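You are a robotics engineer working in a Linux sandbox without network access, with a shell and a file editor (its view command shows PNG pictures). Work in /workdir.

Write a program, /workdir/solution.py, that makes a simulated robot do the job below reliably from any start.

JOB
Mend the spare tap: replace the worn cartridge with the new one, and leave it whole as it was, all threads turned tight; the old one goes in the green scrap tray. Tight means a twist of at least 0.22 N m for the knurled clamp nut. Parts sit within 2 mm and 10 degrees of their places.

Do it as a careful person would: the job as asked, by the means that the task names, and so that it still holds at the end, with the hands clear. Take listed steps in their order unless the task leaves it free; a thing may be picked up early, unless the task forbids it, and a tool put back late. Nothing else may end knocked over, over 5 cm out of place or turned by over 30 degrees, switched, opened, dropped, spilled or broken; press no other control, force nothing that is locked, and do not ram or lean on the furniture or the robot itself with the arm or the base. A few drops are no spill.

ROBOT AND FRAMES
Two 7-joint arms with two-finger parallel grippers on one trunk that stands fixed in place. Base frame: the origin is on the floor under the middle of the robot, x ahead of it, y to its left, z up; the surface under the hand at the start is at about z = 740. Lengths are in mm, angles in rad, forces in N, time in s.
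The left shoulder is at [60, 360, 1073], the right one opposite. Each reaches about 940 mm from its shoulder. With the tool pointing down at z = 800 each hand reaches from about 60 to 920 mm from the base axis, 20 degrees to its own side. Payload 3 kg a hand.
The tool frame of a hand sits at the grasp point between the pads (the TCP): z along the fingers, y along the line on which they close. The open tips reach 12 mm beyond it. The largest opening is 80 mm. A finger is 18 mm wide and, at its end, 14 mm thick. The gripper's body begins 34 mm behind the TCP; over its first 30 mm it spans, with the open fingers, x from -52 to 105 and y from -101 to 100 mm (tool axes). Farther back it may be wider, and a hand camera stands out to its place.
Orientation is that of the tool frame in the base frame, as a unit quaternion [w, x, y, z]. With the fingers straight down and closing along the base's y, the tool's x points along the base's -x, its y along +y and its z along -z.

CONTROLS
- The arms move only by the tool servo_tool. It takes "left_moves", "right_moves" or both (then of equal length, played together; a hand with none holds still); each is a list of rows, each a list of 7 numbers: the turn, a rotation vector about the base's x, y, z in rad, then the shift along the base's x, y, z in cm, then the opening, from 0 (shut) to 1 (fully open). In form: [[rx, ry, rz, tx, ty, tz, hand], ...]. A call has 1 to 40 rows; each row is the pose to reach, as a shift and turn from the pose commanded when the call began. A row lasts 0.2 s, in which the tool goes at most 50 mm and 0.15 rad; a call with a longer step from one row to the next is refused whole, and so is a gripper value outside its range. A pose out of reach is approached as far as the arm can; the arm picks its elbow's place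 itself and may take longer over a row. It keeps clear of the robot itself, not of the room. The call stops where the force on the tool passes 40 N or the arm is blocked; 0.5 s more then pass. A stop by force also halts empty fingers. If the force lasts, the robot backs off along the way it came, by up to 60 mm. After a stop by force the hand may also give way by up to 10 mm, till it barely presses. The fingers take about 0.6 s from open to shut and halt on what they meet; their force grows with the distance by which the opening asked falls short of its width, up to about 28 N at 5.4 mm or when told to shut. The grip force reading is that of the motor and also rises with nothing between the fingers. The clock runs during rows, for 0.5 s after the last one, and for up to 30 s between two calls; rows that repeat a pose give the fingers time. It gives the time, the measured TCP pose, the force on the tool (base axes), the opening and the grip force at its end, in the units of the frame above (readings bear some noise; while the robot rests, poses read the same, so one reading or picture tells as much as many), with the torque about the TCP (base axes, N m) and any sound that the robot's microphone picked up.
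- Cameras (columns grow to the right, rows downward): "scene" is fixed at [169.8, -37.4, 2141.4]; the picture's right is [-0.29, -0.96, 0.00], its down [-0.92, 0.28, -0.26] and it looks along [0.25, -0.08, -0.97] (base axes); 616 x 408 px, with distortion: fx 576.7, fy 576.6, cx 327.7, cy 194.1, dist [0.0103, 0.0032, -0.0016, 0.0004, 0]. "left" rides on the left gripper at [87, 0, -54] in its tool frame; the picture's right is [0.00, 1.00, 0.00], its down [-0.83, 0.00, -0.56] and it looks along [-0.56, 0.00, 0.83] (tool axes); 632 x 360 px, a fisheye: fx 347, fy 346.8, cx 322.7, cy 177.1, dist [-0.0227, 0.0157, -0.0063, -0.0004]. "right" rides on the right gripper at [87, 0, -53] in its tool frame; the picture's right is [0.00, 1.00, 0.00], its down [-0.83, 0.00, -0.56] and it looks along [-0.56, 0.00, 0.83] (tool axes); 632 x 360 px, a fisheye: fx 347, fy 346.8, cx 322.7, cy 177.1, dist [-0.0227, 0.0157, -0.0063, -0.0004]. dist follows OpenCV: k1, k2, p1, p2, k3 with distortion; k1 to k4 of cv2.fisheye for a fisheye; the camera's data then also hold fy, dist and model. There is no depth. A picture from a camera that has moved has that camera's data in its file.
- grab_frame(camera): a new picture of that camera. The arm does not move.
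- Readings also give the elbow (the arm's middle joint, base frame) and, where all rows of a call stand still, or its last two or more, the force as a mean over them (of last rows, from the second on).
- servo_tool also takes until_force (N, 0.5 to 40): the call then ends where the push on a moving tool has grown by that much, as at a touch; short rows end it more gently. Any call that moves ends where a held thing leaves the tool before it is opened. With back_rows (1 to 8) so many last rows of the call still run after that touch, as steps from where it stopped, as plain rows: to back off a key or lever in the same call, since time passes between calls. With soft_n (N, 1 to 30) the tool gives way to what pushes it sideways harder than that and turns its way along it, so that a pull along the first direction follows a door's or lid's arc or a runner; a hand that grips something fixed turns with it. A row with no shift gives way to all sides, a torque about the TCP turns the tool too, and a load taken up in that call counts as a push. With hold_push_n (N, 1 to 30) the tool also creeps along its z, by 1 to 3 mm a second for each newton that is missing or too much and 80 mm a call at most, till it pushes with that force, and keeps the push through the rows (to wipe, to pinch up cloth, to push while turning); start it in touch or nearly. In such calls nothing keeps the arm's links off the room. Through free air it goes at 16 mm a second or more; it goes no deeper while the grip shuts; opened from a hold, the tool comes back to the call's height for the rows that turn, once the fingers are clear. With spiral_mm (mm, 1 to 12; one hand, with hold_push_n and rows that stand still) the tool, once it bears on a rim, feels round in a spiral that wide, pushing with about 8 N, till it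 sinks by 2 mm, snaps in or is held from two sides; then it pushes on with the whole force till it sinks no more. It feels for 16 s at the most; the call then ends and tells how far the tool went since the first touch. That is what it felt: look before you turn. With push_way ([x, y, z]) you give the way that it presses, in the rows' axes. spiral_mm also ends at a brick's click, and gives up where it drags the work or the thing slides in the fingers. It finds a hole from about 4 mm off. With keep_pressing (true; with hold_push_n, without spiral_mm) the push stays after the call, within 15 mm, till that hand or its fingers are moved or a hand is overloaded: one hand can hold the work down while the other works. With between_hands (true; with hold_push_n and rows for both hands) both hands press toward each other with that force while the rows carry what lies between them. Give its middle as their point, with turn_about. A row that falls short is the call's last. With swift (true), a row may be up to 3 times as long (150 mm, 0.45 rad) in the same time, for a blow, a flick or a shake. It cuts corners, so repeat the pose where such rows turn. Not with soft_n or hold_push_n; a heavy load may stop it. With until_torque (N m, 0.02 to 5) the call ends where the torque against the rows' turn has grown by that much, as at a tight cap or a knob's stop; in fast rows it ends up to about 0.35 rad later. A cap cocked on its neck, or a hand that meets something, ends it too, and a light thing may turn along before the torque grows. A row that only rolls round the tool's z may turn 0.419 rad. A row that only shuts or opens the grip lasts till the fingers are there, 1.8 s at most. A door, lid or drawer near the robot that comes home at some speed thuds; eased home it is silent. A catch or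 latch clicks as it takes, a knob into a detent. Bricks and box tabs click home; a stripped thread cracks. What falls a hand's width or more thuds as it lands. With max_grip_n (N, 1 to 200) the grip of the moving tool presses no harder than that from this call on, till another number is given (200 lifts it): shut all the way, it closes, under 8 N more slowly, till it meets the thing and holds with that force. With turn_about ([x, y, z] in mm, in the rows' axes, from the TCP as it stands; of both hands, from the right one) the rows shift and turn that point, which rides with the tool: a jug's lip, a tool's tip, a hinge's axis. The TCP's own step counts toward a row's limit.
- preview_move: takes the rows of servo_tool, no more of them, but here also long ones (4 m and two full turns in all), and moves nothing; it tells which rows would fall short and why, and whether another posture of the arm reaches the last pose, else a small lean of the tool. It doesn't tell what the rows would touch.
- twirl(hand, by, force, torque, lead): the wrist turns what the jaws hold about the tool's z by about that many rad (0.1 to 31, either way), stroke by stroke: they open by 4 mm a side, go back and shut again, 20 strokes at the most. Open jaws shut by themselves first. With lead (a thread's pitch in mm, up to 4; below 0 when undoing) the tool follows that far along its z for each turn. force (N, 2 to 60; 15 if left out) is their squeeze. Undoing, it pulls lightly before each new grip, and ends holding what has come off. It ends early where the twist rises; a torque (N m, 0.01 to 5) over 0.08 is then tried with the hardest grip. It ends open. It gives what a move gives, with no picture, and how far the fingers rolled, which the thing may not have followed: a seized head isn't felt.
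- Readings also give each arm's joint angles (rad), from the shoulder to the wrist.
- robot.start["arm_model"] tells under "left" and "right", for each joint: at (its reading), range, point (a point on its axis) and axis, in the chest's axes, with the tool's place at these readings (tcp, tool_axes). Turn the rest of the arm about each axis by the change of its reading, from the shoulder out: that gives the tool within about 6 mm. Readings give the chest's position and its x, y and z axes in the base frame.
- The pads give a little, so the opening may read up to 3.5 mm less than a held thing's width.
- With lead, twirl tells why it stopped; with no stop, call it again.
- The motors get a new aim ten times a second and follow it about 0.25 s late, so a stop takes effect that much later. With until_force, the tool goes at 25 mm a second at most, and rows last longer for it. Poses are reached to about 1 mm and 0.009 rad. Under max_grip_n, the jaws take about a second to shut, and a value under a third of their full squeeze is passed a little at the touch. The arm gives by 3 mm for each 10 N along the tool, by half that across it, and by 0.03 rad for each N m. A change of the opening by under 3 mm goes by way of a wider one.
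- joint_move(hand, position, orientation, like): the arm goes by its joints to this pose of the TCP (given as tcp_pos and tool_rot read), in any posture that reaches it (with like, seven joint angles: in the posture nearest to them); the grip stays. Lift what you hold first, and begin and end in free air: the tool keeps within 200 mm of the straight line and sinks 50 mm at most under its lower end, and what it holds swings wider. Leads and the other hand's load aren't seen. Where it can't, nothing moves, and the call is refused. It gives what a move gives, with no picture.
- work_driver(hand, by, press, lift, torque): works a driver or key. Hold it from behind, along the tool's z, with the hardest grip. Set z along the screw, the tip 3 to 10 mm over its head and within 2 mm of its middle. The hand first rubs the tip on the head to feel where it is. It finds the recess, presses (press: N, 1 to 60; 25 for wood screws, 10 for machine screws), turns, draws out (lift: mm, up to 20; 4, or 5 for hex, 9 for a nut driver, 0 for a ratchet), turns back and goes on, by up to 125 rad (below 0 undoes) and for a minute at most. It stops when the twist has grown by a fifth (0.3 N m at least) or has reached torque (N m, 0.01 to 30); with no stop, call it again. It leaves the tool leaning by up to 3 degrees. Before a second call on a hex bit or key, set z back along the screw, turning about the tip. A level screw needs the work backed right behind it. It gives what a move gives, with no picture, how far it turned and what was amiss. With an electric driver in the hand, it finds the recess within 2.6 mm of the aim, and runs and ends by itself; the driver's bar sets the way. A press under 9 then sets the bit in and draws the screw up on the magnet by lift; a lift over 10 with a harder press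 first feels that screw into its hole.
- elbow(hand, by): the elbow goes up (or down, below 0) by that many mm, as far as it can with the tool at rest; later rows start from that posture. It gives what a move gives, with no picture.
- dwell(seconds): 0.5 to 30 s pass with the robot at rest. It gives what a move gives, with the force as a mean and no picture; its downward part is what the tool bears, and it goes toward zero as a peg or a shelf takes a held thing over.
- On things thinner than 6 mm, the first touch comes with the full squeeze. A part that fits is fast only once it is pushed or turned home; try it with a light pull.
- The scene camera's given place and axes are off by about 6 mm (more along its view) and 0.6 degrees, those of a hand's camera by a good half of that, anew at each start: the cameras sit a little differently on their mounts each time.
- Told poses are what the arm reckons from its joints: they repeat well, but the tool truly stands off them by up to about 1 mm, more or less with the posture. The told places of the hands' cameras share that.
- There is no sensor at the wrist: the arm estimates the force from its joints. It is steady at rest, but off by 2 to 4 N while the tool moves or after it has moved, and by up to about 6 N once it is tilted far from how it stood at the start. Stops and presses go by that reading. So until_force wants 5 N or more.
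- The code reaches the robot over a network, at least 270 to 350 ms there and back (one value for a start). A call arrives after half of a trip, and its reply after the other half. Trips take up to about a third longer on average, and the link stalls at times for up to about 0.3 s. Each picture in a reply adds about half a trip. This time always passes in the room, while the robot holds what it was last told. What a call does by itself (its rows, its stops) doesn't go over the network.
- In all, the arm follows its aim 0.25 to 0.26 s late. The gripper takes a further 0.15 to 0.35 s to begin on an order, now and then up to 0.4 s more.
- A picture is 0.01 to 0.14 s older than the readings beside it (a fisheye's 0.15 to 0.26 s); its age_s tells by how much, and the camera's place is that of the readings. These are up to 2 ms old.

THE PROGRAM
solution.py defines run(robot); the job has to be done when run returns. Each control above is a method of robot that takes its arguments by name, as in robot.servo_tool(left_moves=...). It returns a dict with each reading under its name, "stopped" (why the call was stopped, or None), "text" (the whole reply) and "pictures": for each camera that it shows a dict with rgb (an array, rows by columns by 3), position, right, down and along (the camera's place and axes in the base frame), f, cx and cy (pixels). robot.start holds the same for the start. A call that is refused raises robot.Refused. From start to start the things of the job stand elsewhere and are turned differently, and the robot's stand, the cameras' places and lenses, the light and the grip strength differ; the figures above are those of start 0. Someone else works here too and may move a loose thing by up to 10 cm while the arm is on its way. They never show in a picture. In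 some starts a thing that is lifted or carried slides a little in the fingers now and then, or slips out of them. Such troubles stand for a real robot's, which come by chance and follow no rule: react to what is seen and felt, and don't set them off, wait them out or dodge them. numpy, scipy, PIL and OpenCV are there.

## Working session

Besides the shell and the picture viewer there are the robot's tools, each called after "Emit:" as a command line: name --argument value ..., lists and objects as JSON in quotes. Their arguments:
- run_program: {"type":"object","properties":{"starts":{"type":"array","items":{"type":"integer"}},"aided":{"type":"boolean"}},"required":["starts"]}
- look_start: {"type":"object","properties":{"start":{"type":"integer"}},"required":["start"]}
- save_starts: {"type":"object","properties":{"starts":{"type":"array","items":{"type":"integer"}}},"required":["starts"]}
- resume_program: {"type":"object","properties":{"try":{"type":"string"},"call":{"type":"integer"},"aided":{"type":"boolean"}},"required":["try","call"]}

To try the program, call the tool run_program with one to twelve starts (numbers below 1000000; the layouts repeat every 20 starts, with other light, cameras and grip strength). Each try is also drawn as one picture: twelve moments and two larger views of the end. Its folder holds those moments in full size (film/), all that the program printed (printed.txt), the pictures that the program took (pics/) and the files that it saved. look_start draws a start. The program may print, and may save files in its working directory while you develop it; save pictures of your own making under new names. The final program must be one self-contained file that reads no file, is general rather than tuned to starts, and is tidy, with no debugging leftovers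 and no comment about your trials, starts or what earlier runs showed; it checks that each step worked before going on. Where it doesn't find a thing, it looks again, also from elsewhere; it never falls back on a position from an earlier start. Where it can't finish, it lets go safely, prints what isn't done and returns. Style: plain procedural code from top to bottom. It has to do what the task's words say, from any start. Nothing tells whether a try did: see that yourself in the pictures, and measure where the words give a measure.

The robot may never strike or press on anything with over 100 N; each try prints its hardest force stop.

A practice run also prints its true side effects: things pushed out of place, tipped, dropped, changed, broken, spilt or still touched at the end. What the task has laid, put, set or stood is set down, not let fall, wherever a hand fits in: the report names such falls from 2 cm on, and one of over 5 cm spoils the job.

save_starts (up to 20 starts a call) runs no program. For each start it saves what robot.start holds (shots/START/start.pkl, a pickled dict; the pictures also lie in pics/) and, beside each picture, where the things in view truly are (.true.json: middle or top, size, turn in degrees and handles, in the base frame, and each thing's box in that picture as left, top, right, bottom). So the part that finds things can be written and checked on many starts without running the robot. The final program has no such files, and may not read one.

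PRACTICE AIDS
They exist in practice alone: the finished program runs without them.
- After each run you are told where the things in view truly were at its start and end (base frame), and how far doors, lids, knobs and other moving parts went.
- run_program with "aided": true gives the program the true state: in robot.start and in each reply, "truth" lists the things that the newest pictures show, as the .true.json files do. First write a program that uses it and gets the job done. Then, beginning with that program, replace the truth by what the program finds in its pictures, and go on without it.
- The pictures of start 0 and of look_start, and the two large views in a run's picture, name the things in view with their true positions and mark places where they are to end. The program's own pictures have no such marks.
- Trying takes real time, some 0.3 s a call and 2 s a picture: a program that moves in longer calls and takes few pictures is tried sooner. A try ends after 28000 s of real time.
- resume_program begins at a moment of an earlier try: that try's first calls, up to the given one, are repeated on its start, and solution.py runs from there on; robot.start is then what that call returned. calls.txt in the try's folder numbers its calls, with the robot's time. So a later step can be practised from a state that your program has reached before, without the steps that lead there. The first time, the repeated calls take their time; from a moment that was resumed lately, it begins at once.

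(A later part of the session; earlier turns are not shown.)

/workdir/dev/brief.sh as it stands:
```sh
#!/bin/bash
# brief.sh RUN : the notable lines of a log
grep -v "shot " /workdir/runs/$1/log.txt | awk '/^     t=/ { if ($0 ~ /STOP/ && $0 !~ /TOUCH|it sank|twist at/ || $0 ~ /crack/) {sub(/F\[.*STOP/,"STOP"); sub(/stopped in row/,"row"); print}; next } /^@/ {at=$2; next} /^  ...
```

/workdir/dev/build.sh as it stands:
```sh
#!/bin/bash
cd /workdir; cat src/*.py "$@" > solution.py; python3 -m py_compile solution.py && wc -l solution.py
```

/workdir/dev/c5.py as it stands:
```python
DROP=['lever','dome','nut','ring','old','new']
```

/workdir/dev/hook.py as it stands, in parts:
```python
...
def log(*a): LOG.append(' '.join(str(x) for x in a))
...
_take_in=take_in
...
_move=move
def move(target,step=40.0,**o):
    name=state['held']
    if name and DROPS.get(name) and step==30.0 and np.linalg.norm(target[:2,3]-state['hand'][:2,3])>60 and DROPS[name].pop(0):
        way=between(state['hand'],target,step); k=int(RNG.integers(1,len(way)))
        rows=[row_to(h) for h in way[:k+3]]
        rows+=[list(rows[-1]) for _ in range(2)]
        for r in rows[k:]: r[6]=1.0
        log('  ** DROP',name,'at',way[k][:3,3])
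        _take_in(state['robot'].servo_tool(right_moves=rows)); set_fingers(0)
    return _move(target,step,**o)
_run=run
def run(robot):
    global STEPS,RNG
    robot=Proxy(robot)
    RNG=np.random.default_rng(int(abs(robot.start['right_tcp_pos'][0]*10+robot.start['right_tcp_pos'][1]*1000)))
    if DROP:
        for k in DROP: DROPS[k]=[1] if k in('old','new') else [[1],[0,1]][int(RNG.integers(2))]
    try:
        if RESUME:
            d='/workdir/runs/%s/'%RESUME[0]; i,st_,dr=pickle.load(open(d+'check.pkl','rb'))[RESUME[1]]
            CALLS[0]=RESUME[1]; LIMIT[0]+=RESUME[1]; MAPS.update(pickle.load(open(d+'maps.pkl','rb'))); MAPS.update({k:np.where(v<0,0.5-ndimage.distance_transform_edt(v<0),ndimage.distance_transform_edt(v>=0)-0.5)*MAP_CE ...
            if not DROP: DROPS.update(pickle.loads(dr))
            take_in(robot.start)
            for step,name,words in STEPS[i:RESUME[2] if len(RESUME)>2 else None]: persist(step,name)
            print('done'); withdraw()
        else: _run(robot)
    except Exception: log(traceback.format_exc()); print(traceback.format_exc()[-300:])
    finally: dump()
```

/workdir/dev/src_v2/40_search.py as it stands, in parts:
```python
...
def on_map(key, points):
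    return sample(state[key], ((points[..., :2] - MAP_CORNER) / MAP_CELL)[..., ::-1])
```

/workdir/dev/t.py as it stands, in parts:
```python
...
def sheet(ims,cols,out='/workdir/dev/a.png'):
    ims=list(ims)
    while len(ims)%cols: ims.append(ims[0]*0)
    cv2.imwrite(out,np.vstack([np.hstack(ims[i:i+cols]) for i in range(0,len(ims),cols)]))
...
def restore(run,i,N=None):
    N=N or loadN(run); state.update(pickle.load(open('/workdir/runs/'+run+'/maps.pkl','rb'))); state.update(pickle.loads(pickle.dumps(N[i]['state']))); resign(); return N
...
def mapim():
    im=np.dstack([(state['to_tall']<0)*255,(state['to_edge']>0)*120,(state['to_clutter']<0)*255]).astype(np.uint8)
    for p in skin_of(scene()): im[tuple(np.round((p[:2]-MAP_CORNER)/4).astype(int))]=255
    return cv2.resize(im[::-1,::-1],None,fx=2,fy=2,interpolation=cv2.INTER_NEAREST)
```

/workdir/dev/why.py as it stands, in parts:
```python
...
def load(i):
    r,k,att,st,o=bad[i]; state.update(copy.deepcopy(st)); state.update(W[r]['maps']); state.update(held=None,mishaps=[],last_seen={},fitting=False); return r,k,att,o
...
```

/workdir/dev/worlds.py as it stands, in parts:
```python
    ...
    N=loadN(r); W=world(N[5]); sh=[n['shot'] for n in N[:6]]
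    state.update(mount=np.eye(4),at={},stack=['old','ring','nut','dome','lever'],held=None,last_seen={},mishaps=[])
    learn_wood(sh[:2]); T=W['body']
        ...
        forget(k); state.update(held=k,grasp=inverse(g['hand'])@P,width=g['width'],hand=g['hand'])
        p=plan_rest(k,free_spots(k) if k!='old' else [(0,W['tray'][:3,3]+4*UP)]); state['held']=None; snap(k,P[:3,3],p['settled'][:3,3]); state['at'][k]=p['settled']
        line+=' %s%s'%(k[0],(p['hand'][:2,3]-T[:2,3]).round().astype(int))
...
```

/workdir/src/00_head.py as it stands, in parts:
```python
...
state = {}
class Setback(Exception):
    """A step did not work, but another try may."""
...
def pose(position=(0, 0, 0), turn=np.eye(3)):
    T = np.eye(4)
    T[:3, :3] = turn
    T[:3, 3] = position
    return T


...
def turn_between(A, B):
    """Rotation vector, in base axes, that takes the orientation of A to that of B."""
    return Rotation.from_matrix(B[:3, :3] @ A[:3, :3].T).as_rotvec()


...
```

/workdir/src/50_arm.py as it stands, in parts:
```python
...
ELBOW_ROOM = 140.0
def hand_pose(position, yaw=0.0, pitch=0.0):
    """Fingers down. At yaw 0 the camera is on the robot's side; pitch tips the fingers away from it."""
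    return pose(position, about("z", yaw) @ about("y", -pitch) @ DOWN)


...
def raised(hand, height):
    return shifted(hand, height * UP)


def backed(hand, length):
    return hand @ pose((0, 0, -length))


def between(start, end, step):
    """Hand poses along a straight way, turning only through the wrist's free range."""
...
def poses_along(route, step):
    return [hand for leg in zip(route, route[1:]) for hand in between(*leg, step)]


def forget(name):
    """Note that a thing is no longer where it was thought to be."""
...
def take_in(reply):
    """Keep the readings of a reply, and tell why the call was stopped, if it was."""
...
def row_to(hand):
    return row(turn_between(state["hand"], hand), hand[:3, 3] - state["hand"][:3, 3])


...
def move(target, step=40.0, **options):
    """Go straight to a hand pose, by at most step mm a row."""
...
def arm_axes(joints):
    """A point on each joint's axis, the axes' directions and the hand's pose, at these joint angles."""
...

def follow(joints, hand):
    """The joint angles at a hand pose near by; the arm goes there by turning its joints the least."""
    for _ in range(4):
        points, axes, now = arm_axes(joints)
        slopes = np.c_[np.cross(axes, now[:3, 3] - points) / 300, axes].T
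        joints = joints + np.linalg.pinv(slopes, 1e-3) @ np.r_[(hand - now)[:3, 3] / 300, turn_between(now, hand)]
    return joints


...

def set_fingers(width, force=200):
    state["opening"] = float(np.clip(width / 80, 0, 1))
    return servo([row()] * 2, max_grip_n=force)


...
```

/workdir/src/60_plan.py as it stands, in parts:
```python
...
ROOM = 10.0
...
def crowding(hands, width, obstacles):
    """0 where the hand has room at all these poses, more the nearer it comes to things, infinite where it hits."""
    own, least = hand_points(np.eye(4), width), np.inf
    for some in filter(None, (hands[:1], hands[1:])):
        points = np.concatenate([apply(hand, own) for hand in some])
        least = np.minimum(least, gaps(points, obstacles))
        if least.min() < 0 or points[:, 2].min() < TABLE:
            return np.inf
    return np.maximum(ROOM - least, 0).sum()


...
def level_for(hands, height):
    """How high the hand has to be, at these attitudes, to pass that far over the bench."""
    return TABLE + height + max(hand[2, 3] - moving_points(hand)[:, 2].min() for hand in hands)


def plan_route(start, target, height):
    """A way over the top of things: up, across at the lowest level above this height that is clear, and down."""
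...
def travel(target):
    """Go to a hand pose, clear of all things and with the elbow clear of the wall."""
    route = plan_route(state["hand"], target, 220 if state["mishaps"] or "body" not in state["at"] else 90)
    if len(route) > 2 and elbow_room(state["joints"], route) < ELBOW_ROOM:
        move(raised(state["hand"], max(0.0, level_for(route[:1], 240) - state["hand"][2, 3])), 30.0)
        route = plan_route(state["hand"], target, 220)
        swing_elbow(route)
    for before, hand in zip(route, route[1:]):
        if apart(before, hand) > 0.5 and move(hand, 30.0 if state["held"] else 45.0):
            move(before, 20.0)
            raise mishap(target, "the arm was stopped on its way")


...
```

```bash
cd /workdir; L=runs/026_start8/log.txt; awk '/shot 3[0-9]$/{f=1} /shot 48$/{f=0} f' $L | grep -v "search\|shot" | sed 's/Tz.*q\[/q[/; s/TRUE.*//' | cut -c1-140 | awk '/pick new/{g=1} g' | grep -v "t0 F\|t1 F" | head -50; python3 - <<'E'
import pickle
N=pickle.load(open('runs/026_start8/data.pkl','rb'))
import numpy as np
print([(i,n['truth']['leaflet']['centre'][1]) for i,n in enumerate(N) if 28<i<49])
E
```

```text
# pick new
   plan_grasp new None 0.0s
   plan_grasp new cost 1036.3 hand [528.1 -48.  760.1] y-71 lean 20 fall 0.0 0.1s
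     t=514 [513.3 -62.4 970.9] y-44 t16 F[-0.9, -0.6, 1.1] q[-1.2 -0.9  1.7  2.1  0.7  1.1  0.9] el=-102  
     t=516 [523.4 -33.6 971.4] y-71 t20 F[0.5, 0.3, 1.3] q[-1.2 -1.   1.7  2.   0.7  1.2  1.4] el=-73  
     t=518 [523.5 -32.8 803. ] y-72 t20 F[0.3, -1.4, 1.1] q[-1.3 -1.2  2.   2.   0.9  1.   1.4] el=-46  
   confirm new False q=0.45 c=[530.1 -56.9 754.9] yaw 61.9 tilt 93.6  
   plan_grasp new None 0.0s
   plan_grasp new cost 1036.3 hand [526.9 -47.4 760.1] y-71 lean 20 fall 0.0 0.1s
     t=520 [521.4 -33.  802.4] y-71 t20 F[0.3, -1.0, 1.8] q[-1.3 -1.2  2.   2.   0.9  1.   1.4] el=-46  
   confirm new True q=0.43 c=[530.5 -56.6 754.9] yaw 62.2 tilt 93.6  
     t=524 [528.  -47.2 760.9] y-71 t20 F[0.1, -0.1, 2.5] q[-1.4 -1.2  2.1  2.   1.   0.9  1.4] el=-41  
     t=526 [528.2 -47.  760.8] y-71 t21 F[-0.7, -0.2, 3.7] q[-1.4 -1.2  2.   2.   1.   0.9  1.4] el=-40  
     t=528 [522.2 -32.5 801.7] y-71 t21 F[0.5, 0.1, 0.0] q[-1.3 -1.2  2.   2.   0.9  1.   1.4] el=-44  
   check_grasp new True q=0.25 c=[525.5 -42.  796.1] yaw 62.0 tilt 93.0 | grasp [-44.7  -0.   20.5] yaw 133.0 tilt 107.5 was [-44.7   0.   1
# set_down new
   plan_rest new cost 54.6 hand [520.8  39.7 793. ] y70 lean 54 fall 0.0 0.1s
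     t=532 [522.1 -32.4 884.2] y-71 t20 F[-1.0, -1.0, 1.0] q[-1.3 -1.1  1.8  2.   0.8  1.1  1.4] el=-58  
     t=538 [521.1  33.5 882.8] y58 t50 F[0.5, -2.9, 1.2] q[-1.9 -1.1  2.3  1.1  0.2  1.9 -0.5] el=-79  
     t=539 [521.   39.5 883.1] y70 t54 F[1.3, -1.7, 1.7] q[-1.9 -1.2  2.4  0.9  0.2  2.  -0.7] el=-84  
     t=541 [520.7  40.1 828.2] y70 t54 F[1.8, -2.9, 0.9] q[-2.  -1.3  2.4  0.9  0.2  2.  -0.6] el=-84  
   check_grasp new True q=0.23 c=[519.5  37.  816.4] yaw -156.8 tilt 18.9 | grasp [-44.7  -0.   21.5] yaw 133.0 tilt 107.6 was [-44.7   0.  
     t=544 [520.7  40.  801.1] y70 t53 F[0.8, -3.3, 1.2] q[-2.  -1.3  2.5  0.8  0.2  1.9 -0.6] el=-89  
     t=546 [520.7  39.8 793.2] y70 t54 F[1.7, -2.7, 1.9] q[-2.  -1.4  2.5  0.8  0.2  1.9 -0.6] el=-88 STOP stopped in row 7: TOUCH 
     t=548 [520.7  39.8 793.2] y70 t54 F[1.4, -2.7, 1.7] q[-2.  -1.4  2.5  0.8  0.2  1.9 -0.6] el=-88  
     t=549 [525.2  53.1 803.8] y70 t53 F[1.9, -3.0, 1.7] q[-2.1 -1.5  2.5  0.4  0.2  2.1 -0.6] el=-114  
     t=552 [524.9  52.8 865.3] y70 t54 F[1.1, -2.4, 0.9] q[-2.  -1.3  2.4  0.7  0.2  2.1 -0.6] el=-95  
   examine new 0.60 q=0.60 c=[528.6  52.7 776. ] yaw 33.6 tilt 0.7  
   confirm new False q=0.07 c=[518.1  31.3 778.7] yaw -158.3 tilt 0.0  
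@ 416 put_back new
# pick new
   plan_grasp new cost 0.2 hand [528.6  53.  805. ] y34 lean 1 fall 0.0 0.0s
   confirm new True q=0.64 c=[528.3  52.5 776. ] yaw 34.6 tilt 0.7  
   check_grasp new True q=0.58 c=[528.3  52.6 821.3] yaw 34.6 tilt 0.5 | grasp [ 0.8  0.  68.5] yaw 0.0 tilt 179.8 was [ 0.8  0.  68.8] yaw 
# put_on new
# swing_elbow new
   check_grasp new True q=0.40 c=[ 459.2 -186.9  929.2] yaw -179.4 tilt 0.2 | grasp [ 0.8  0.  67.8] yaw 90.0 tilt 179.9 was [ 0.8  0.  68.8
   confirm body True q=0.61 c=[ 459.5 -224.9  807.7] yaw 0.4 tilt 0.0  
   confirm body True q=0.57 c=[ 459.4 -225.1  807.7] yaw 0.3 tilt 0.0  
   check_seat new None q=0.47 c=[ 459.2 -187.   866.9] yaw 0.3 tilt 0.2  
@ 435 put_back new
@ 435 put_back ring
# pick ring
   plan_grasp ring cost 5.5 hand [536.4 -61.2 752.3] y-45 lean 1 fall 0.0 0.1s
   examine ring 0.73 q=0.73 c=[564.5 -51.3 742.7] yaw -0.0 tilt 1.7  
   confirm ring False q=0.72 c=[564.5 -51.3 742.7] yaw -78.0 tilt 177.7  
   plan_grasp ring None 0.1s
   plan_grasp ring None 0.4s
   plan_grasp ring None 0.4s
# nudge ring
[(29, -239.0), (30, -239.0), (31, -239.0), (32, -239.0), (33, -239.0), (34, -239.0), (35, -239.0), (36, -239.0), (37, -239.0), (38, -239.0), (39, -239.0), (40, -239.0), (41, -239.0), (42, -239.0), (43, -239.0), (44, -239.0), (45, -239.0), (46, -239.0), (47, -254.0), (48, -254.0)]
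```

```bash
cd /workdir; L=runs/026_start8/log.txt; awk '/shot 4[3-9]$/{f=1} /shot 49$/{f=0} f' $L | grep -v "search" | sed 's/Tz.*q\[/q[/; s/TRUE.*//' | cut -c1-140 | head -40;  python3 - <<'E'
exec(open('/workdir/dev/t.py').read())
N=restore('026_start8',46)
m=mapim()[140:440,130:530]; ims=[cv2.resize(m,(632,360))]+[N[i]['pic']['rgb'][::-1,::-1,::-1] for i in (45,46,47)]
sheet(ims,2)
E
```

```text
     shot 43
     t=609 [535.5 -60.9 943.3] y-45 t1 F[-0.6, -1.4, 1.6] q[-0.3  0.3  0.9  2.1 -0.4  0.8  1.6] el=-343  
     t=610 [512.7 -20.1 943. ] y-60 t0 F[-0.7, -0.3, 1.0] q[-0.2  0.3  0.9  2.1 -0.3  0.8  1.9] el=-327  
     t=612 [512.9 -20.3 898.3] y-60 t0 F[-0.4, -0.3, 1.8] q[-0.1  0.4  0.8  2.1 -0.4  0.7  2. ] el=-325  
     shot 44
     t=614 [513.1 -19.4 989. ] y-60 t0 F[-0.1, -0.6, 2.7] q[-0.2  0.2  0.9  2.1 -0.2  0.9  1.9] el=-325  
     t=617 [ 441.9 -116.4  990.3] y30 t0 F[0.4, 0.2, 0.7] q[-0.3 -0.3  0.9  2.5  0.3  0.8 -0.1] el=-292  
     shot 45
   examine ring 0.73 q=0.73 c=[564.5 -51.3 742.7] yaw -0.0 tilt 1.7  
   confirm ring False q=0.72 c=[564.5 -51.3 742.7] yaw -78.0 tilt 177.7  
   plan_grasp ring None 0.1s
   plan_grasp ring None 0.4s
   plan_grasp ring None 0.4s
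# nudge ring
   plan_nudge ring cost 22.0 hand [581.4 -14.3 754.8] y-60 lean 22 fall 0.0 shift [-16.5 -28.6   0. ] top False 23.6s
     t=648 [568.    8.8 990.2] y-60 t22 F[0.5, -0.6, 0.3] q[ 0.4  0.4  0.4  1.8 -0.6  1.2  2.1] el=-258  
     t=650 [568.8   8.2 820. ] y-60 t22 F[0.1, -1.9, 0.7] q[ 0.8  0.6 -0.1  1.8 -0.4  0.8  2.1] el=-180  
     shot 46
   confirm ring True q=0.73 c=[564.2 -52.1 742.7] yaw -1.8 tilt 1.7  
     t=654 [579.4 -13.4 759.6] y-60 t22 F[-0.8, -2.1, 2.1] q[ 0.9  0.8 -0.3  1.8 -0.3  0.6  2. ] el=-153  
     t=656 [581.3 -14.5 755.1] y-60 t22 F[0.3, -1.5, 2.2] q[ 1.   0.8 -0.4  1.8 -0.2  0.6  1.9] el=-139  
     t=658 [565.  -44.  755.1] y-60 t22 F[-0.5, 1.0, 1.9] q[ 1.1  0.8 -0.5  2.  -0.1  0.5  1.8] el=-128  
     t=660 [551.  -21.1 819.4] y-60 t22 F[-0.5, -0.1, 1.4] q[ 1.2  0.6 -0.6  2.  -0.1  0.7  1.9] el=-143  
     t=662 [551.4 -20.6 898.8] y-60 t22 F[0.6, -0.1, 0.7] q[ 1.3  0.5 -0.6  2.  -0.1  0.8  1.9] el=-175  
     t=663 [540.8 -11.5 898. ] y-60 t0 F[0.0, 0.1, 0.7] q[ 1.   0.4 -0.4  2.   0.2  0.7  1.5] el=-212  
     shot 47
     t=666 [540.6 -12.  989.4] y-60 t0 F[-0.1, -1.1, 1.3] q[ 1.1  0.2 -0.5  2.   0.1  0.9  1.6] el=-247  
     t=669 [ 469.8 -106.3  989.2] y30 t0 F[0.6, -1.0, 1.4] q[ 0.9 -0.1 -0.4  2.4 -0.1  0.8  0.1] el=-341  
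     shot 48
   examine ring 0.77 q=0.77 c=[545.7 -71.9 743.5] yaw 0.0 tilt 0.9  
  !! pick ring there was no room to grip it
@ 460 put_back ring
# pick ring
   plan_grasp ring cost 1.4 hand [545.7 -71.7 753. ] y15 lean 1 fall 0.0 0.1s
     t=672 [546.  -70.2 989.2] y15 t1 F[-0.4, 0.6, 0.7] q[ 1.   0.2 -0.5  2.1  0.1  0.9  0.2] el=-276  
     t=674 [545.4 -71.8 798.3] y15 t1 F[1.2, -1.0, 1.0] q[ 0.9  0.5 -0.3  2.1  0.3  0.5  0.1] el=-197  
```

View /workdir/dev/a.png

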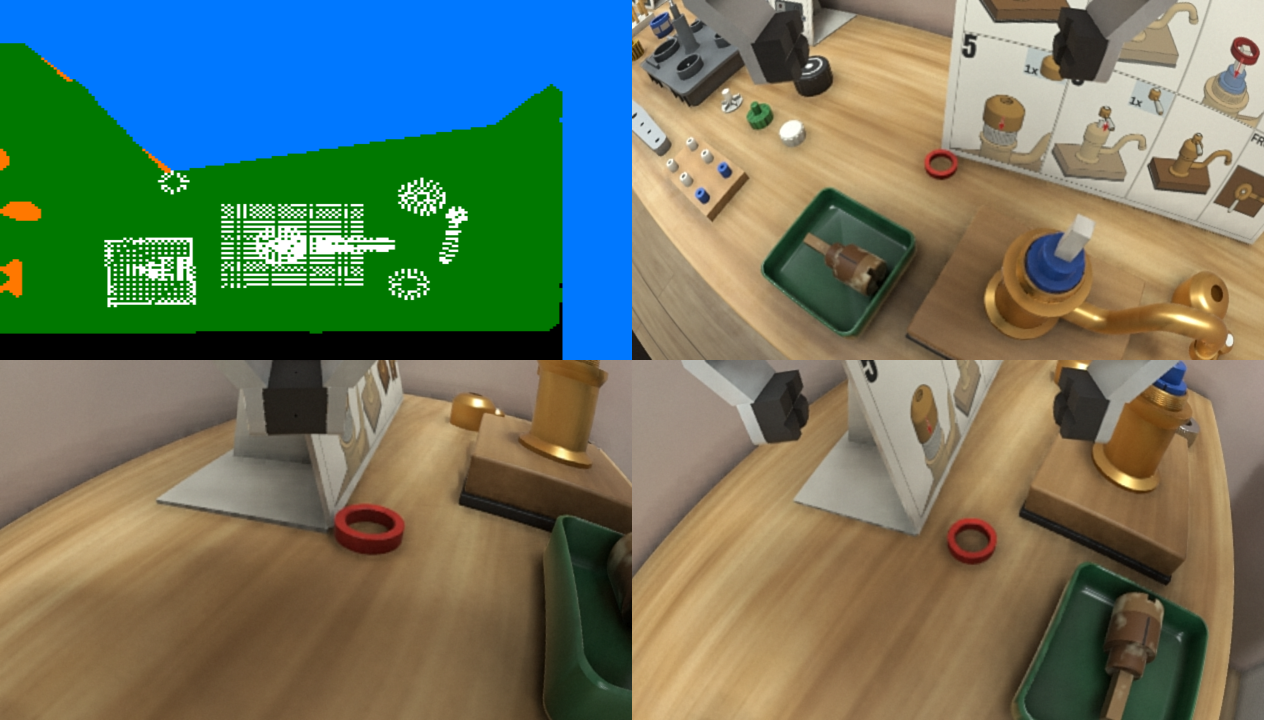

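```bash
cd /workdir; python3 - <<'E'
p='src/50_arm.py'; s=open(p).read()
old=s[s.index('def follow('):s.index('def set_fingers')]
new='''def follow(joints, hand, swivel=0.0):
    """The joint angles at a hand pose near by: the arm turns its joints the least, and swivels its elbow by so much."""
    for _ in range(4):
        points, axes, now = arm_axes(joints)
        slopes = np.c_[np.cross(axes, now[:3, 3] - points) / 300, axes].T
        idle = np.linalg.svd(slopes)[2][-1]
        joints = joints + np.linalg.pinv(slopes, 1e-3) @ np.r_[(hand - now)[:3, 3] / 300, turn_between(now, hand)]
        joints, swivel = joints + swivel * idle * np.sign(idle[0] - idle[2]), 0.0
    return joints


def postures(joints, route):
    return list(itertools.accumulate(poses_along(route, 40), follow, initial=joints))


def strain(joints, route):
    """Above 0 where, along a route, the elbow nears the wall, the upper arm twists far or a joint meets its end."""
    way, (low, high) = np.array(postures(joints, route)), np.transpose(state["arm"]["range"])
    room = on_map("to_tall", np.array([[250, arm_axes(posture)[0][3, 1]] for posture in way])).min()
    return max((ELBOW_ROOM - room) / 10, 3 * (np.abs(way[:, 2]).max() - 1.1), 3 * np.max([low - way, way - high]))


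def plan_swivel(joints, route):
    """The postures through which to swivel the elbow before going along a route, and the strain that remains."""
    chains = [list(itertools.accumulate([step] * 8, lambda posture, by: follow(posture, route[0], by), initial=joints))
              for step in (-0.35, 0.35)]
    choices = [(chain[1:count + 1], strain(chain[count], route)) for chain in chains for count in range(len(chain))]
    return min(choices, key=lambda choice: max(choice[1], -1.5) + 0.1 * len(choice[0]))


def swivel_to(joints):
    x, y, z, w = Rotation.from_matrix(state["hand"][:3, :3]).as_quat().tolist()
    try:
        take_in(state["robot"].joint_move(hand="right", position=state["hand"][:3, 3].tolist(),
                                          orientation=[w, x, y, z], like=joints.tolist()))
    except state["robot"].Refused:
        print("The elbow cannot be swivelled here.")


def in_reach(hand):
    way = between(state["hand"], raised(hand, 120), 80)[::-3][::-1] + [backed(hand, 60), hand]
    return "every row is in reach" in state["robot"].preview_move(right_moves=[row_to(step) for step in way])["text"]


'''
s=s.replace(old,new)
open(p,'w').write(s)
p='src/60_plan.py'; s=open(p).read()
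old=s[s.index('    if len(route) > 2 and elbow_room'):s.index('    for before, hand in zip(route, route[1:]):\n        if apart')]
new='''    if len(route) > 2 and strain(state["joints"], route) > 0.2:
        top = raised(route[0], max(0.0, level_for(route[:1], 220) - route[0][2, 3]))
        high_route = plan_route(top, target, 200)
        swivel, remaining = plan_swivel(postures(state["joints"], [route[0], top])[-1], high_route)
        if remaining < strain(state["joints"], route) - 0.2 and not move(top, 30.0):
            route = high_route
            for joints in swivel[::-2][::-1]:
                swivel_to(joints)
'''
s=s.replace(old,new)
s=s.replace("    return np.maximum(ROOM - least, 0).sum()","    short = np.maximum(ROOM - least, 0)\n    return np.sum(short + short ** 3 / 40)")
open(p,'w').write(s)
p='dev/hook.py'; s=open(p).read()
s=s.replace("swing_elbow","swivel_to")
open(p,'w').write(s)
E
python3 - <<'E'
exec(open('/workdir/dev/t.py').read())
N=restore('026_start8',34)
state['arm']=pickle.load(open('/workdir/shots/0/start.pkl','rb'))['arm_model']['right']; state['chest']=pose((0,0,1073))
for i,tg in ((34,hand_pose((459,-186,930),30)),(0,hand_pose((387,-262,800),4,18)),(0,hand_pose((560,40,800),-60)),(0,hand_pose((400,-160,800),60))):
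    restore('026_start8',i,N); state['arm']=pickle.load(open('/workdir/shots/0/start.pkl','rb'))['arm_model']['right']; state['chest']=pose((0,0,1073))
    t=time.time(); r=plan_route(state['hand'],tg,90); s0=strain(state['joints'],r)
    top=raised(r[0],max(0.0,level_for(r[:1],220)-r[0][2,3])); hr=plan_route(top,tg,200); sw,rem=plan_swivel(postures(state['joints'],[r[0],top])[-1],hr)
    print(state['joints'],round(s0,2),len(sw),sw[-1] if sw else '',round(rem,2),'%.1fs'%(time.time()-t))
E
```

```text
[-1.34 -1.19  1.98  1.98  0.94  0.96  1.41] 2.63 4 [-1.32 -1.86  1.2   1.91  1.39  1.87  1.11] 0.83 0.5s
[-0.03 -0.39  0.22  3.    0.16  0.53 -0.49] 0.12 0  0.12 0.4s
[-0.03 -0.39  0.22  3.    0.16  0.53 -0.49] -0.09 1 [ 0.16 -0.63 -0.02  2.94 -0.02  0.83 -0.37] -0.29 0.6s
[-0.03 -0.39  0.22  3.    0.16  0.53 -0.49] -0.1 0  -0.3 0.3s
```

```bash
cd /workdir; for f in runs/*/log.txt; do grep -q "\*\* DROP" $f || grep -H -m3 -B2 "left the tool" $f | grep "t=" | sed 's/runs.//; s/.log.txt. */ /; s/F\[.*w/w/; s/q\[.*el=[-0-9]*//' | cut -c1-130; done | head -50; sed -i "s/last_seen={},mishaps=\[\])/last_seen={},mishaps=[],fitting=True)/; s/\[(0,W\['tray'\]\[:3,3\]+4\*UP)\]/tray_spots()/" dev/worlds.py; python3 - <<'E'
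import pickle
print([list(pickle.load(open('/workdir/dev/w%d.pkl'%i,'rb'))) for i in (0,1)])
E
```

```text
021_start1 t=202 [570.5  19.9 839.7] y30 t0 w48.4   
021_start1 t=204 [569.5  20.4 949.4] y30 t0 w48.4   
021_start1 t=206 [538.8 -85.2 950.1] y89 t0 w 9: the held thing left the tool 
[['012_start20', '012_start21', '012_start22', '012_start23', '012_start24', '022_start3'], ['012_start25', '012_start26', '012_start27', '012_start28', '012_start29', '019_start16']]
```

```bash
cd /workdir; python3 - <<'E'
p='dev/hook.py'; s=open(p).read()
old=s[s.index('def move(target'):s.index('_run=run')]
new='''def move(target,step=40.0,**o):
    name=state['held']
    if name and name in DROPS:
        L=np.linalg.norm(target[:3,3]-state['hand'][:3,3])*(2 if o else 1); DROPS[name]-=L
        if DROPS[name]<0:
            share=1+DROPS.pop(name)/L
            way=between(state['hand'],target,step); k=min(int(share*len(way)),len(way)-1,30)
            rows=[row_to(h) for h in way[:k+2]]
            rows+=[list(rows[-1]) for _ in range(3)]
            for r in rows[k:]: r[6]=min(1.0,(state['width']+12)/80)
            log('  ** DROP',name,'at',way[k][:3,3])
            _take_in(state['robot'].servo_tool(right_moves=rows)); move_up=raised(state['hand'],0)
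            state['opening']=rows[-1][6]; forget(name); raise Setback('injected drop')
    return _move(target,step,**o)
'''
s=s.replace(old,new)
s=s.replace("DROPS[k]=[1] if k in('old','new') else [[1],[0,1]][int(RNG.integers(2))]","DROPS[k]=RNG.uniform(30,550 if k in('old','new') else 1100)")
open(p,'w').write(s)
E
(OMP_NUM_THREADS=1 python3 dev/worlds.py dev/w0.pkl 012_start20 012_start21 012_start22 012_start23 012_start24 022_start3 & OMP_NUM_THREADS=1 python3 dev/worlds.py dev/w1.pkl 012_start25 012_start26 012_start27 012_start28 012_start29 019_start16; wait) | cut -c1-170; dev/build.sh dev/hook.py dev/c5.py
```

```text
start20 tap [ 560. -187.] l[  5 175] d[   0 -220] n[-20 240] r[  0 120] o[117 183] y36 y-50 y55 y50 y30 3s
start21 tap [ 510. -187.] l[  49 -225] d[ 60 200] n[ -80 -160] r[  80 -180] o[-45 165] y8 y10 y30 y45 y-10 3s
start22 tap [ 560. -237.] l[  89 -195] d[120 220] n[200 260] r[ -40 -200] o[-45 165] y55 y30 y30 y40 y10 1s
start23 tap [ 611. -187.] l[ 109 -175] d[-20 140] n[100 120] r[ -20 -220] o[ 86 229] y-22 y35 y60 y50 y10 4s
start24 tap [ 560. -187.] l[  89 -195] d[ 60 140] n[ 140 -240] r[ -40 -200] o[-45 165] y-9 y30 y-70 y30 y10 3s
start3 tap [ 610. -187.] l[ 109 -175] d[-20 140] n[100 120] r[ -20 -220] o[ 87 229] y-22 y50 y60 y50 y10 4s
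start25 tap [ 460. -187.] l[  49 -225] d[ -80 -160] n[  0 260] r[ -80 -240] o[-45 165] y-29 y50 y35 y30 y-10 6s
start26 tap [ 560. -187.] l[  49 -225] d[100 220] n[220 280] r[ 40 160] o[-45 165] y-31 y175 y75 y35 y-10 3s
start27 tap [ 510. -187.] l[  49 -225] d[ 40 120] n[-60 200] r[ 100 -220] o[ 45 226] y1 y35 y30 y110 y-10 4s
start28 tap [ 460. -187.] l[  49 -225] d[ -80 -160] n[  80 -180] r[ 40 160] o[-45 165] y-13 y190 y10 y30 y-10 4s
start29 tap [ 560. -187.] l[  49 -225] d[ 80 200] n[160 240] r[-20 260] o[-45 165] y-14 y-75 y30 y30 y-10 3s
start16 tap [ 510. -287.] l[ -10 -247] d[ 60 140] n[180 260] r[100  60] o[-45 165] y-13 y-10 y40 y30 y-70 3s
1783 solution.py
```

Emit:
run_program --starts '[9,10]' --aided true

```text
start 9: the program ran to its end; ended at 240 s after 88 calls; force stops 0; side effects: none; picture: runs/027_start9/film.png
truly, at the start (base frame, mm): new cartridge middle [618.0, -60.0, 779.0], turned 76.0 degrees; spare tap lever middle [526.0, -187.0, 902.0], turned -90.0 degrees; brass dome middle [560.0, -187.0, 869.0], turned -90.0 degrees; green scrap tray top [515.0, -22.0, 744.0], turned -90.0 degrees; knurled hub nut middle [615.0, 128.0, 749.0], turned -90.0 degrees; green scrap tray middle [515.0, -22.0, 754.0], turned -90.0 degrees; blue jet middle [525.0, 158.0, 757.0], turned -90.0 degrees; salt cap middle [705.0, 178.0, 756.0], turned -90.0 degrees; blue jet middle [485.0, 158.0, 757.0], turned -90.0 degrees; salt strainer middle [615.0, 198.0, 756.0], turned -90.0 degrees; white jet middle [525.0, 203.0, 757.0], turned -90.0 degrees; white jet middle [485.0, 203.0, 757.0], turned -90.0 degrees; jet holder middle [505.0, 203.0, 747.0], turned -90.0 degrees; white jet middle [525.0, 248.0, 757.0], turned -90.0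 degrees; spare tap body middle [560.0, -225.0, 808.0], turned -90.0 degrees; white jet middle [485.0, 248.0, 757.0], turned -90.0 degrees
truly, at the end (base frame, mm): new cartridge middle [618.0, -60.0, 779.0], turned 76.0 degrees; spare tap lever middle [590.0, -329.0, 751.0], turned -13.0 degrees; brass dome middle [559.0, -187.0, 869.0], turned -90.0 degrees; worn cartridge middle [559.0, -187.0, 868.0], turned -90.0 degrees; green scrap tray top [515.0, -22.0, 744.0], turned -90.0 degrees; spare tap body middle [559.0, -225.0, 808.0], turned -90.0 degrees; tap leaflet middle [778.0, -309.0, 888.0], turned -83.0 degrees; green scrap tray middle [515.0, -22.0, 754.0], turned -90.0 degrees
lever: injected drop
lever: it does not let itself be pushed
lever: there was no room to grip it
lever: there was no room to grip it
Could not take off the lever: there is no room to grip it.
Not done: take off the lever; take off the dome; unscrew the clamp nut; take off the thrust ring; put the worn cartridge in the tray; put in the new cartridge; put back the thrust ring; screw the clamp nut tight; put back the dome; put back the lever; see that the worn cartridge is still in the tray

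start 10: the program ran to its end; ended at 394 s after 198 calls; force stops 0; side effects: none; picture: runs/027_start10/film.png
truly, at the start (base frame, mm): new cartridge middle [602.0, -148.0, 779.0], turned 116.0 degrees; spare tap lever middle [426.0, -187.0, 902.0], turned -90.0 degrees; brass dome middle [460.0, -187.0, 869.0], turned -90.0 degrees; green scrap tray top [437.0, -18.0, 744.0], turned 2.0 degrees; spare tap body middle [460.0, -225.0, 808.0], turned -90.0 degrees; blue jet middle [425.0, 158.0, 757.0], turned -90.0 degrees; blue jet middle [385.0, 158.0, 757.0], turned -90.0 degrees; green scrap tray middle [437.0, -18.0, 754.0], turned 2.0 degrees; white jet middle [425.0, 203.0, 757.0], turned -90.0 degrees; white jet middle [385.0, 203.0, 757.0], turned -90.0 degrees; knurled hub nut middle [515.0, 128.0, 749.0], turned -90.0 degrees; jet holder middle [405.0, 203.0, 747.0], turned -90.0 degrees; white jet middle [425.0, 248.0, 757.0], turned -90.0 degrees; white jet middle [385.0, 248.0, 757.0], turned -90.0 degrees; salt strainer middle [515.0, 198.0, 756.0], turned -90.0 degrees; tap leaflet middle [729.0, -211.0, 888.0], turned -87.0 degrees
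truly, at the end (base frame, mm): new cartridge middle [602.0, -148.0, 779.0], turned 116.0 degrees; spare tap lever middle [381.0, -499.0, 752.0], turned -65.0 degrees; knurled clamp nut middle [460.0, -187.0, 863.0], turned -90.0 degrees; brass dome middle [460.0, -187.0, 869.0], turned -90.0 degrees; worn cartridge middle [460.0, -187.0, 868.0], turned -90.0 degrees; green scrap tray top [437.0, -18.0, 744.0], turned 2.0 degrees; tap leaflet middle [729.0, -211.0, 888.0], turned -87.0 degrees; spare tap body middle [460.0, -225.0, 808.0], turned -90.0 degrees
lever: it slipped out of the fingers
lever: the fingers did not get hold of it
lever: injected drop
Could not take off the lever: the lever was not found.
Not done: take off the lever; take off the dome; unscrew the clamp nut; take off the thrust ring; put the worn cartridge in the tray; put in the new cartridge; put back the thrust ring; screw the clamp nut tight; put back the dome; put back the lever; see that the worn cartridge is still in the tray
```

```bash
cd /workdir; for r in 027_start9 027_start10; do dev/brief.sh $r 175 | grep -v "plan_grasp.*None" | sed '/Traceback/,$d' | head -40; grep plan_nudge runs/$r/log.txt | cut -c1-140; echo; done; python3 - <<'E'
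import cv2,glob,numpy as np
ims=[cv2.imread(f) for r in ('027_start9','027_start10') for f in [sorted(glob.glob('/workdir/runs/%s/film/*'%r))[i] for i in (3,-1)]]
ims=[cv2.resize(i,(640,424)) for i in ims]
cv2.imwrite('/workdir/dev/a.png',np.vstack([np.hstack(ims[:2]),np.hstack(ims[2:])]))
E
```

```text
 ** DROP lever at [ 609.5 -413.3 864.3] (@13)
 !! set_down lever injected drop (@13)
 examine lever 0.55 q=0.55 c=[ 582.1 -346.1 749.2] yaw 15.2 tilt 91.9 TRUE lever(c=[582, -346, 751] yaw 0 tilt 89) 15.8s
 t=97 [ 515.4 -376.7 776.5] y45 t22 STOP row 7: the arm was blocked (forearm on something outside) 
 examine lever 0.58 q=0.58 c=[ 582.3 -346.3 749.5] yaw 14.5 tilt 91.2 TRUE lever(c=[582, -346, 751] yaw 0 tilt 89) 3.4s
 !! nudge lever it does not let itself be pushed (@22)
 !! pick lever it does not let itself be pushed (@22)
 examine lever 0.55 q=0.55 c=[ 595.3 -339.7 749.2] yaw 12.5 tilt 91.3 TRUE lever(c=[595, -339, 751] yaw -2 tilt 89) 2.4s
 !! pick lever there was no room to grip it (@43)
 examine lever 0.58 q=0.58 c=[ 590.2 -330.2 749.2] yaw 2.1 tilt 90 TRUE lever(c=[590, -329, 751] yaw -13 tilt 89) 2.5s
 !! pick lever there was no room to grip it (@67)
 plan_nudge lever None 12.8s
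 !! nudge lever there is no room to grip it (@86)
 !! pick lever there is no room to grip it (@86)
   plan_nudge lever cost 11.8 hand [ 518.1 -373.5  759.5] y45 lean 22 fall 0.0 shift [28.6 16.5  0. ] top False 13.0s
   plan_nudge lever cost 22.8 hand [ 513.7 -362.9  759.4] y60 lean 22 fall 0.0 shift [31.9  8.5  0. ] top False 15.4s
   plan_nudge lever cost 12.4 hand [ 608.3 -371.   759. ] y135 lean 22 fall 0.0 shift [-23.3  23.3   0. ] top False 13.7s
   plan_nudge lever None 12.8s

 t=41 [ 460.2 -186.3 940. ] y-0 t3 STOP row 9: the held thing left the tool 
 !! pick lever it slipped out of the fingers (@13)
 examine lever 0.38 q=0.38 c=[ 375.2 -190.7 779.5] yaw -108.4 tilt 176.5 TRUE lever(c=[377, -189, 770] yaw -99 tilt 151) 16.7s
 examine lever 0.59 q=0.59 c=[ 376.7 -189.2 769.8] yaw -24 tilt 150.9 TRUE lever(c=[377, -189, 770] yaw -99 tilt 151) 13.2s
 plan_grasp lever cost 2038.7 hand [ 371.7 -188.4 778.4] y174 lean 66 fall 1.9 0.9s
 !! pick lever the fingers did not get hold of it (@19)
 examine lever 0.63 q=0.63 c=[ 377.2 -189.2 768.9] yaw -27.5 tilt 151.3 TRUE lever(c=[377, -189, 770] yaw -99 tilt 151) 12.9s
 plan_grasp lever cost 2039.8 hand [ 346.4 -186.5 759.4] y150 lean 7 fall 4.9 1.1s
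 ** DROP lever at [ 465.6 -394.8 928.4] (@37)
 !! set_down lever injected drop (@37)
 examine lever 09 q=09 c=[ 446.3 -385.7 758.7] yaw 89.6 tilt 118.9 TRUE lever(c=[381, -499, 752] yaw -65 tilt 0) 9.3s
 examine lever 0.12 q=0.12 c=[ 386.8 -205.9 777.6] yaw -91.1 tilt 84.8 TRUE lever(c=[381, -499, 752] yaw -65 tilt 0) 15.3s
 examine lever 0.28 q=0.28 c=[623.8 175.8 794. ] yaw -61.6 tilt 51.8 TRUE lever(c=[381, -499, 752] yaw -65 tilt 0) 7.6s
 examine lever 0.22 q=0.22 c=[628.6 156.8 776.6] yaw 125 tilt 127.8 TRUE lever(c=[381, -499, 752] yaw -65 tilt 0) 7.3s
 examine lever 04 q=04 c=[ 666.3 -382. 791.7] yaw 3.9 tilt 127.7 TRUE lever(c=[381, -499, 752] yaw -65 tilt 0) 7.5s
 !! locate lever the lever was not found (@143)
```

View /workdir/dev/a.png

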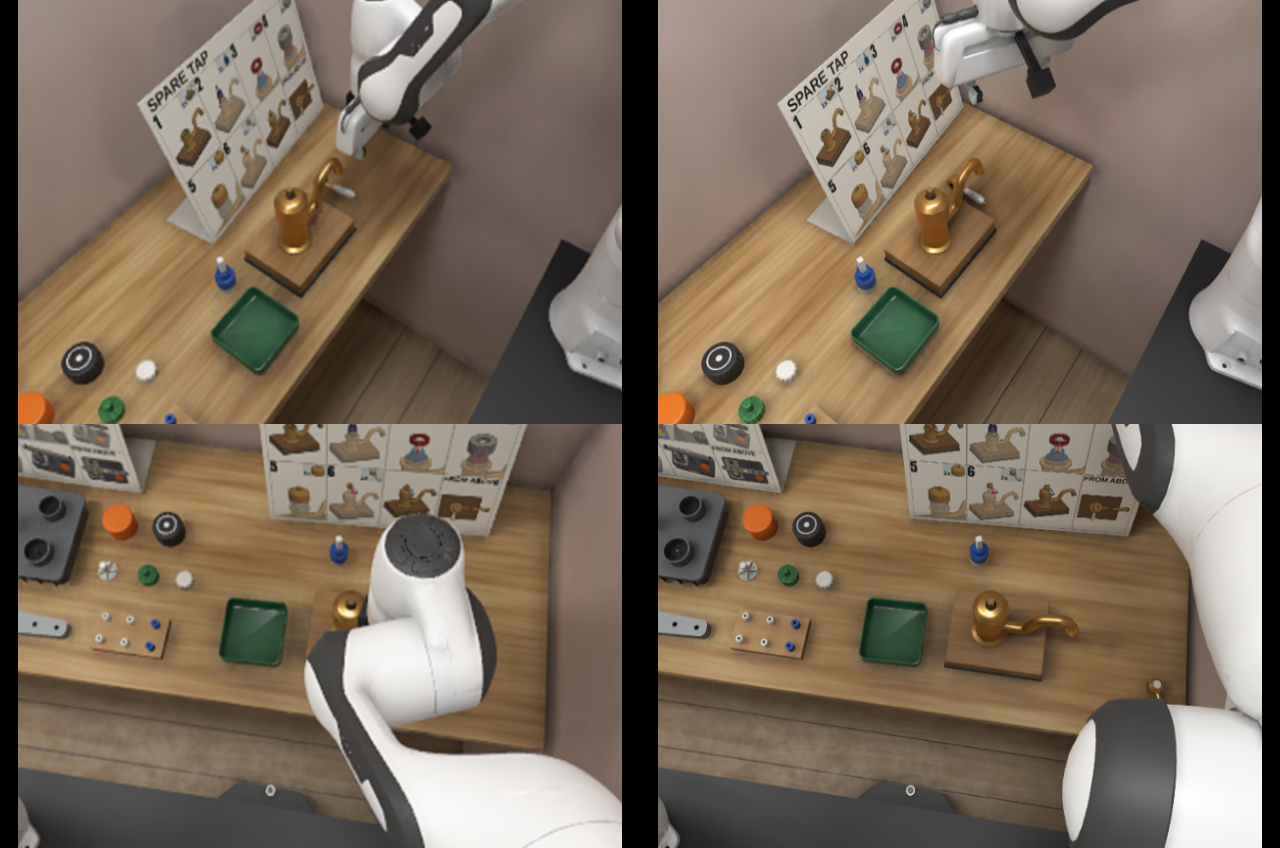

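```bash
cd /workdir; grep -B7 -m1 "did not get hold" runs/027_start10/log.txt | sed 's/Tz\S* //; s/TRUE.*//' | cut -c1-150; awk '/lean 7 /{f=1} f' runs/027_start10/log.txt | grep -v "shot\|search" | head -14 | sed 's/Tz\S* //; s/q\[.*el/el/' | cut -c1-200; python3 - <<'E'
exec(open('/workdir/dev/t.py').read())
import re
state['arm']=pickle.load(open('/workdir/shots/0/start.pkl','rb'))['arm_model']['right']; state['chest']=pose((0,0,1073))
for r in ('027_start9','023_start8','026_start8','025_start7','022_start1','022_start3'):
    out=[]
    for l in open('/workdir/runs/%s/log.txt'%r):
        m=re.match(r'\s+t=(\d+) \[(.*?)\] y(\S+) t(\d+) .* q\[(.*?)\] el=(\S+)',l)
        if m:
            p=np.array(m[2].split(),float); P,A,H=arm_axes(np.array(m[5].split(),float)); w=P[4]+p-H[:3,3]
            out.append((round(w[1]),round(w[0]),'BLOCK' if 'blocked' in l else '',int(m[4])))
    out.sort(); print(r,[o for o in out if o[2]][:3],[o for o in out if not o[2]][:4])
E
```

```text
     t=95 [ 363.  -221.4  973.6] y122 t31 F[-0.4, 0.8, 2.2] w28.1 q[-0.4 -1.7  1.5  3.   1.6  1.2 -2.4] el=-168  
     t=96 [ 363.6 -220.2  970.7] y123 t31 F[-0.9, -0.2, 2.4] w28.1 q[-0.4 -1.7  1.5  3.   1.6  1.2 -2.4] el=-168  
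     shot 11
   confirm lever True q=0.69 c=[ 377.2 -188.4  769.8] yaw -24.1 tilt 150.9  
     t=97 [ 364.4 -219.   967. ] y124 t32 F[-1.7, 1.0, 2.6] w28.1 q[-0.4 -1.7  1.5  3.   1.6  1.2 -2.4] el=-173  
     t=98 [ 364.4 -218.9  967.1] y124 t32 F[-1.2, 0.6, 3.4] w28.1 q[-0.4 -1.7  1.5  3.   1.6  1.2 -2.4] el=-173  
     t=100 [ 364.1 -217.8  965. ] y125 t32 F[-1.6, 0.5, 3.2] w28.1 q[-0.4 -1.7  1.5  3.   1.6  1.2 -2.4] el=-175  
  !! pick lever the fingers did not get hold of it
   plan_grasp lever cost 2039.8 hand [ 346.4 -186.5  759.4] y150 lean 7 fall 4.9 1.1s
     t=136 [ 337.8 -135.9  972.2] y-45 t0 F[-0.2, 0.6, 3.2] w40.2 el=-296  
# swivel_to 
     t=138 [ 337.7 -135.8  972.3] y-45 t0 F[-0.5, -0.4, 2.0] w40.2 el=-260  
     t=143 [ 342.5 -180.4  972.1] y112 t6 F[-1.3, 1.5, 2.0] w40.2 el=-375  
     t=145 [ 343.3 -192.   972.1] y150 t7 F[-1.3, 0.8, 1.3] w40.2 el=-399  
     t=147 [ 343.9 -190.9  803.6] y149 t7 F[-1.3, 0.1, 2.8] w40.2 el=-279  
   confirm lever True q=0.58 c=[ 376.6 -189.9  768.9] yaw -27.9 tilt 151.3  TRUE lever(c=[377.0, -189.0, 770.0] yaw -99 tilt 151) 
     t=150 [ 345.6 -186.6  759.1] y149 t7 F[0.4, -0.1, 3.5] w40.2 el=-252  
     t=152 [ 345.4 -186.6  759. ] y149 t7 F[-0.1, -0.6, 2.5] w25.4 el=-252  
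     t=155 [ 342.5 -191.6  803.9] y149 t7 F[-1.7, -0.1, 0.9] w25.4 el=-281  
   check_grasp lever True q=0.51 c=[ 374.  -194.9  814. ] yaw -27.5 tilt 151.8 | grasp [-3.6  0.  -5.1] yaw 154.6 tilt 27.6 was [-3.9  0.  -4.7] yaw 154.7 tilt 27.9 TRUE lever(c=[374.0, -194.0, 815.0]
# set_down lever
   plan_rest lever cost 53.4 hand [ 465.7 -395.   761.3] y-10 lean 52 fall 5.5 11.1s
027_start9 [(-335, 463, 'BLOCK', 22)] [(-424, 606, '', 22), (-422, 598, '', 21), (-421, 496, '', 0), (-421, 583, '', 22)]
023_start8 [(-466, 359, 'BLOCK', 37), (-465, 360, 'BLOCK', 37), (-465, 360, 'BLOCK', 37)] [(-466, 359, '', 36), (-406, 412, '', 0), (-403, 412, '', 0), (-399, 413, '', 0)]
026_start8 [] [(-415, 363, '', 32), (-406, 412, '', 0), (-404, 377, '', 32), (-404, 410, '', 0)]
025_start7 [(-300, 256, 'BLOCK', 18), (-294, 259, 'BLOCK', 18), (-289, 235, 'BLOCK', 32)] [(-407, 532, '', 0), (-406, 511, '', 0), (-406, 531, '', 0), (-406, 532, '', 0)]
022_start1 [] [(-406, 311, '', 0), (-406, 311, '', 0), (-405, 483, '', 0), (-405, 484, '', 0)]
022_start3 [] [(-397, 492, '', 0), (-397, 493, '', 0), (-396, 492, '', 0), (-394, 493, '', 0)]
```

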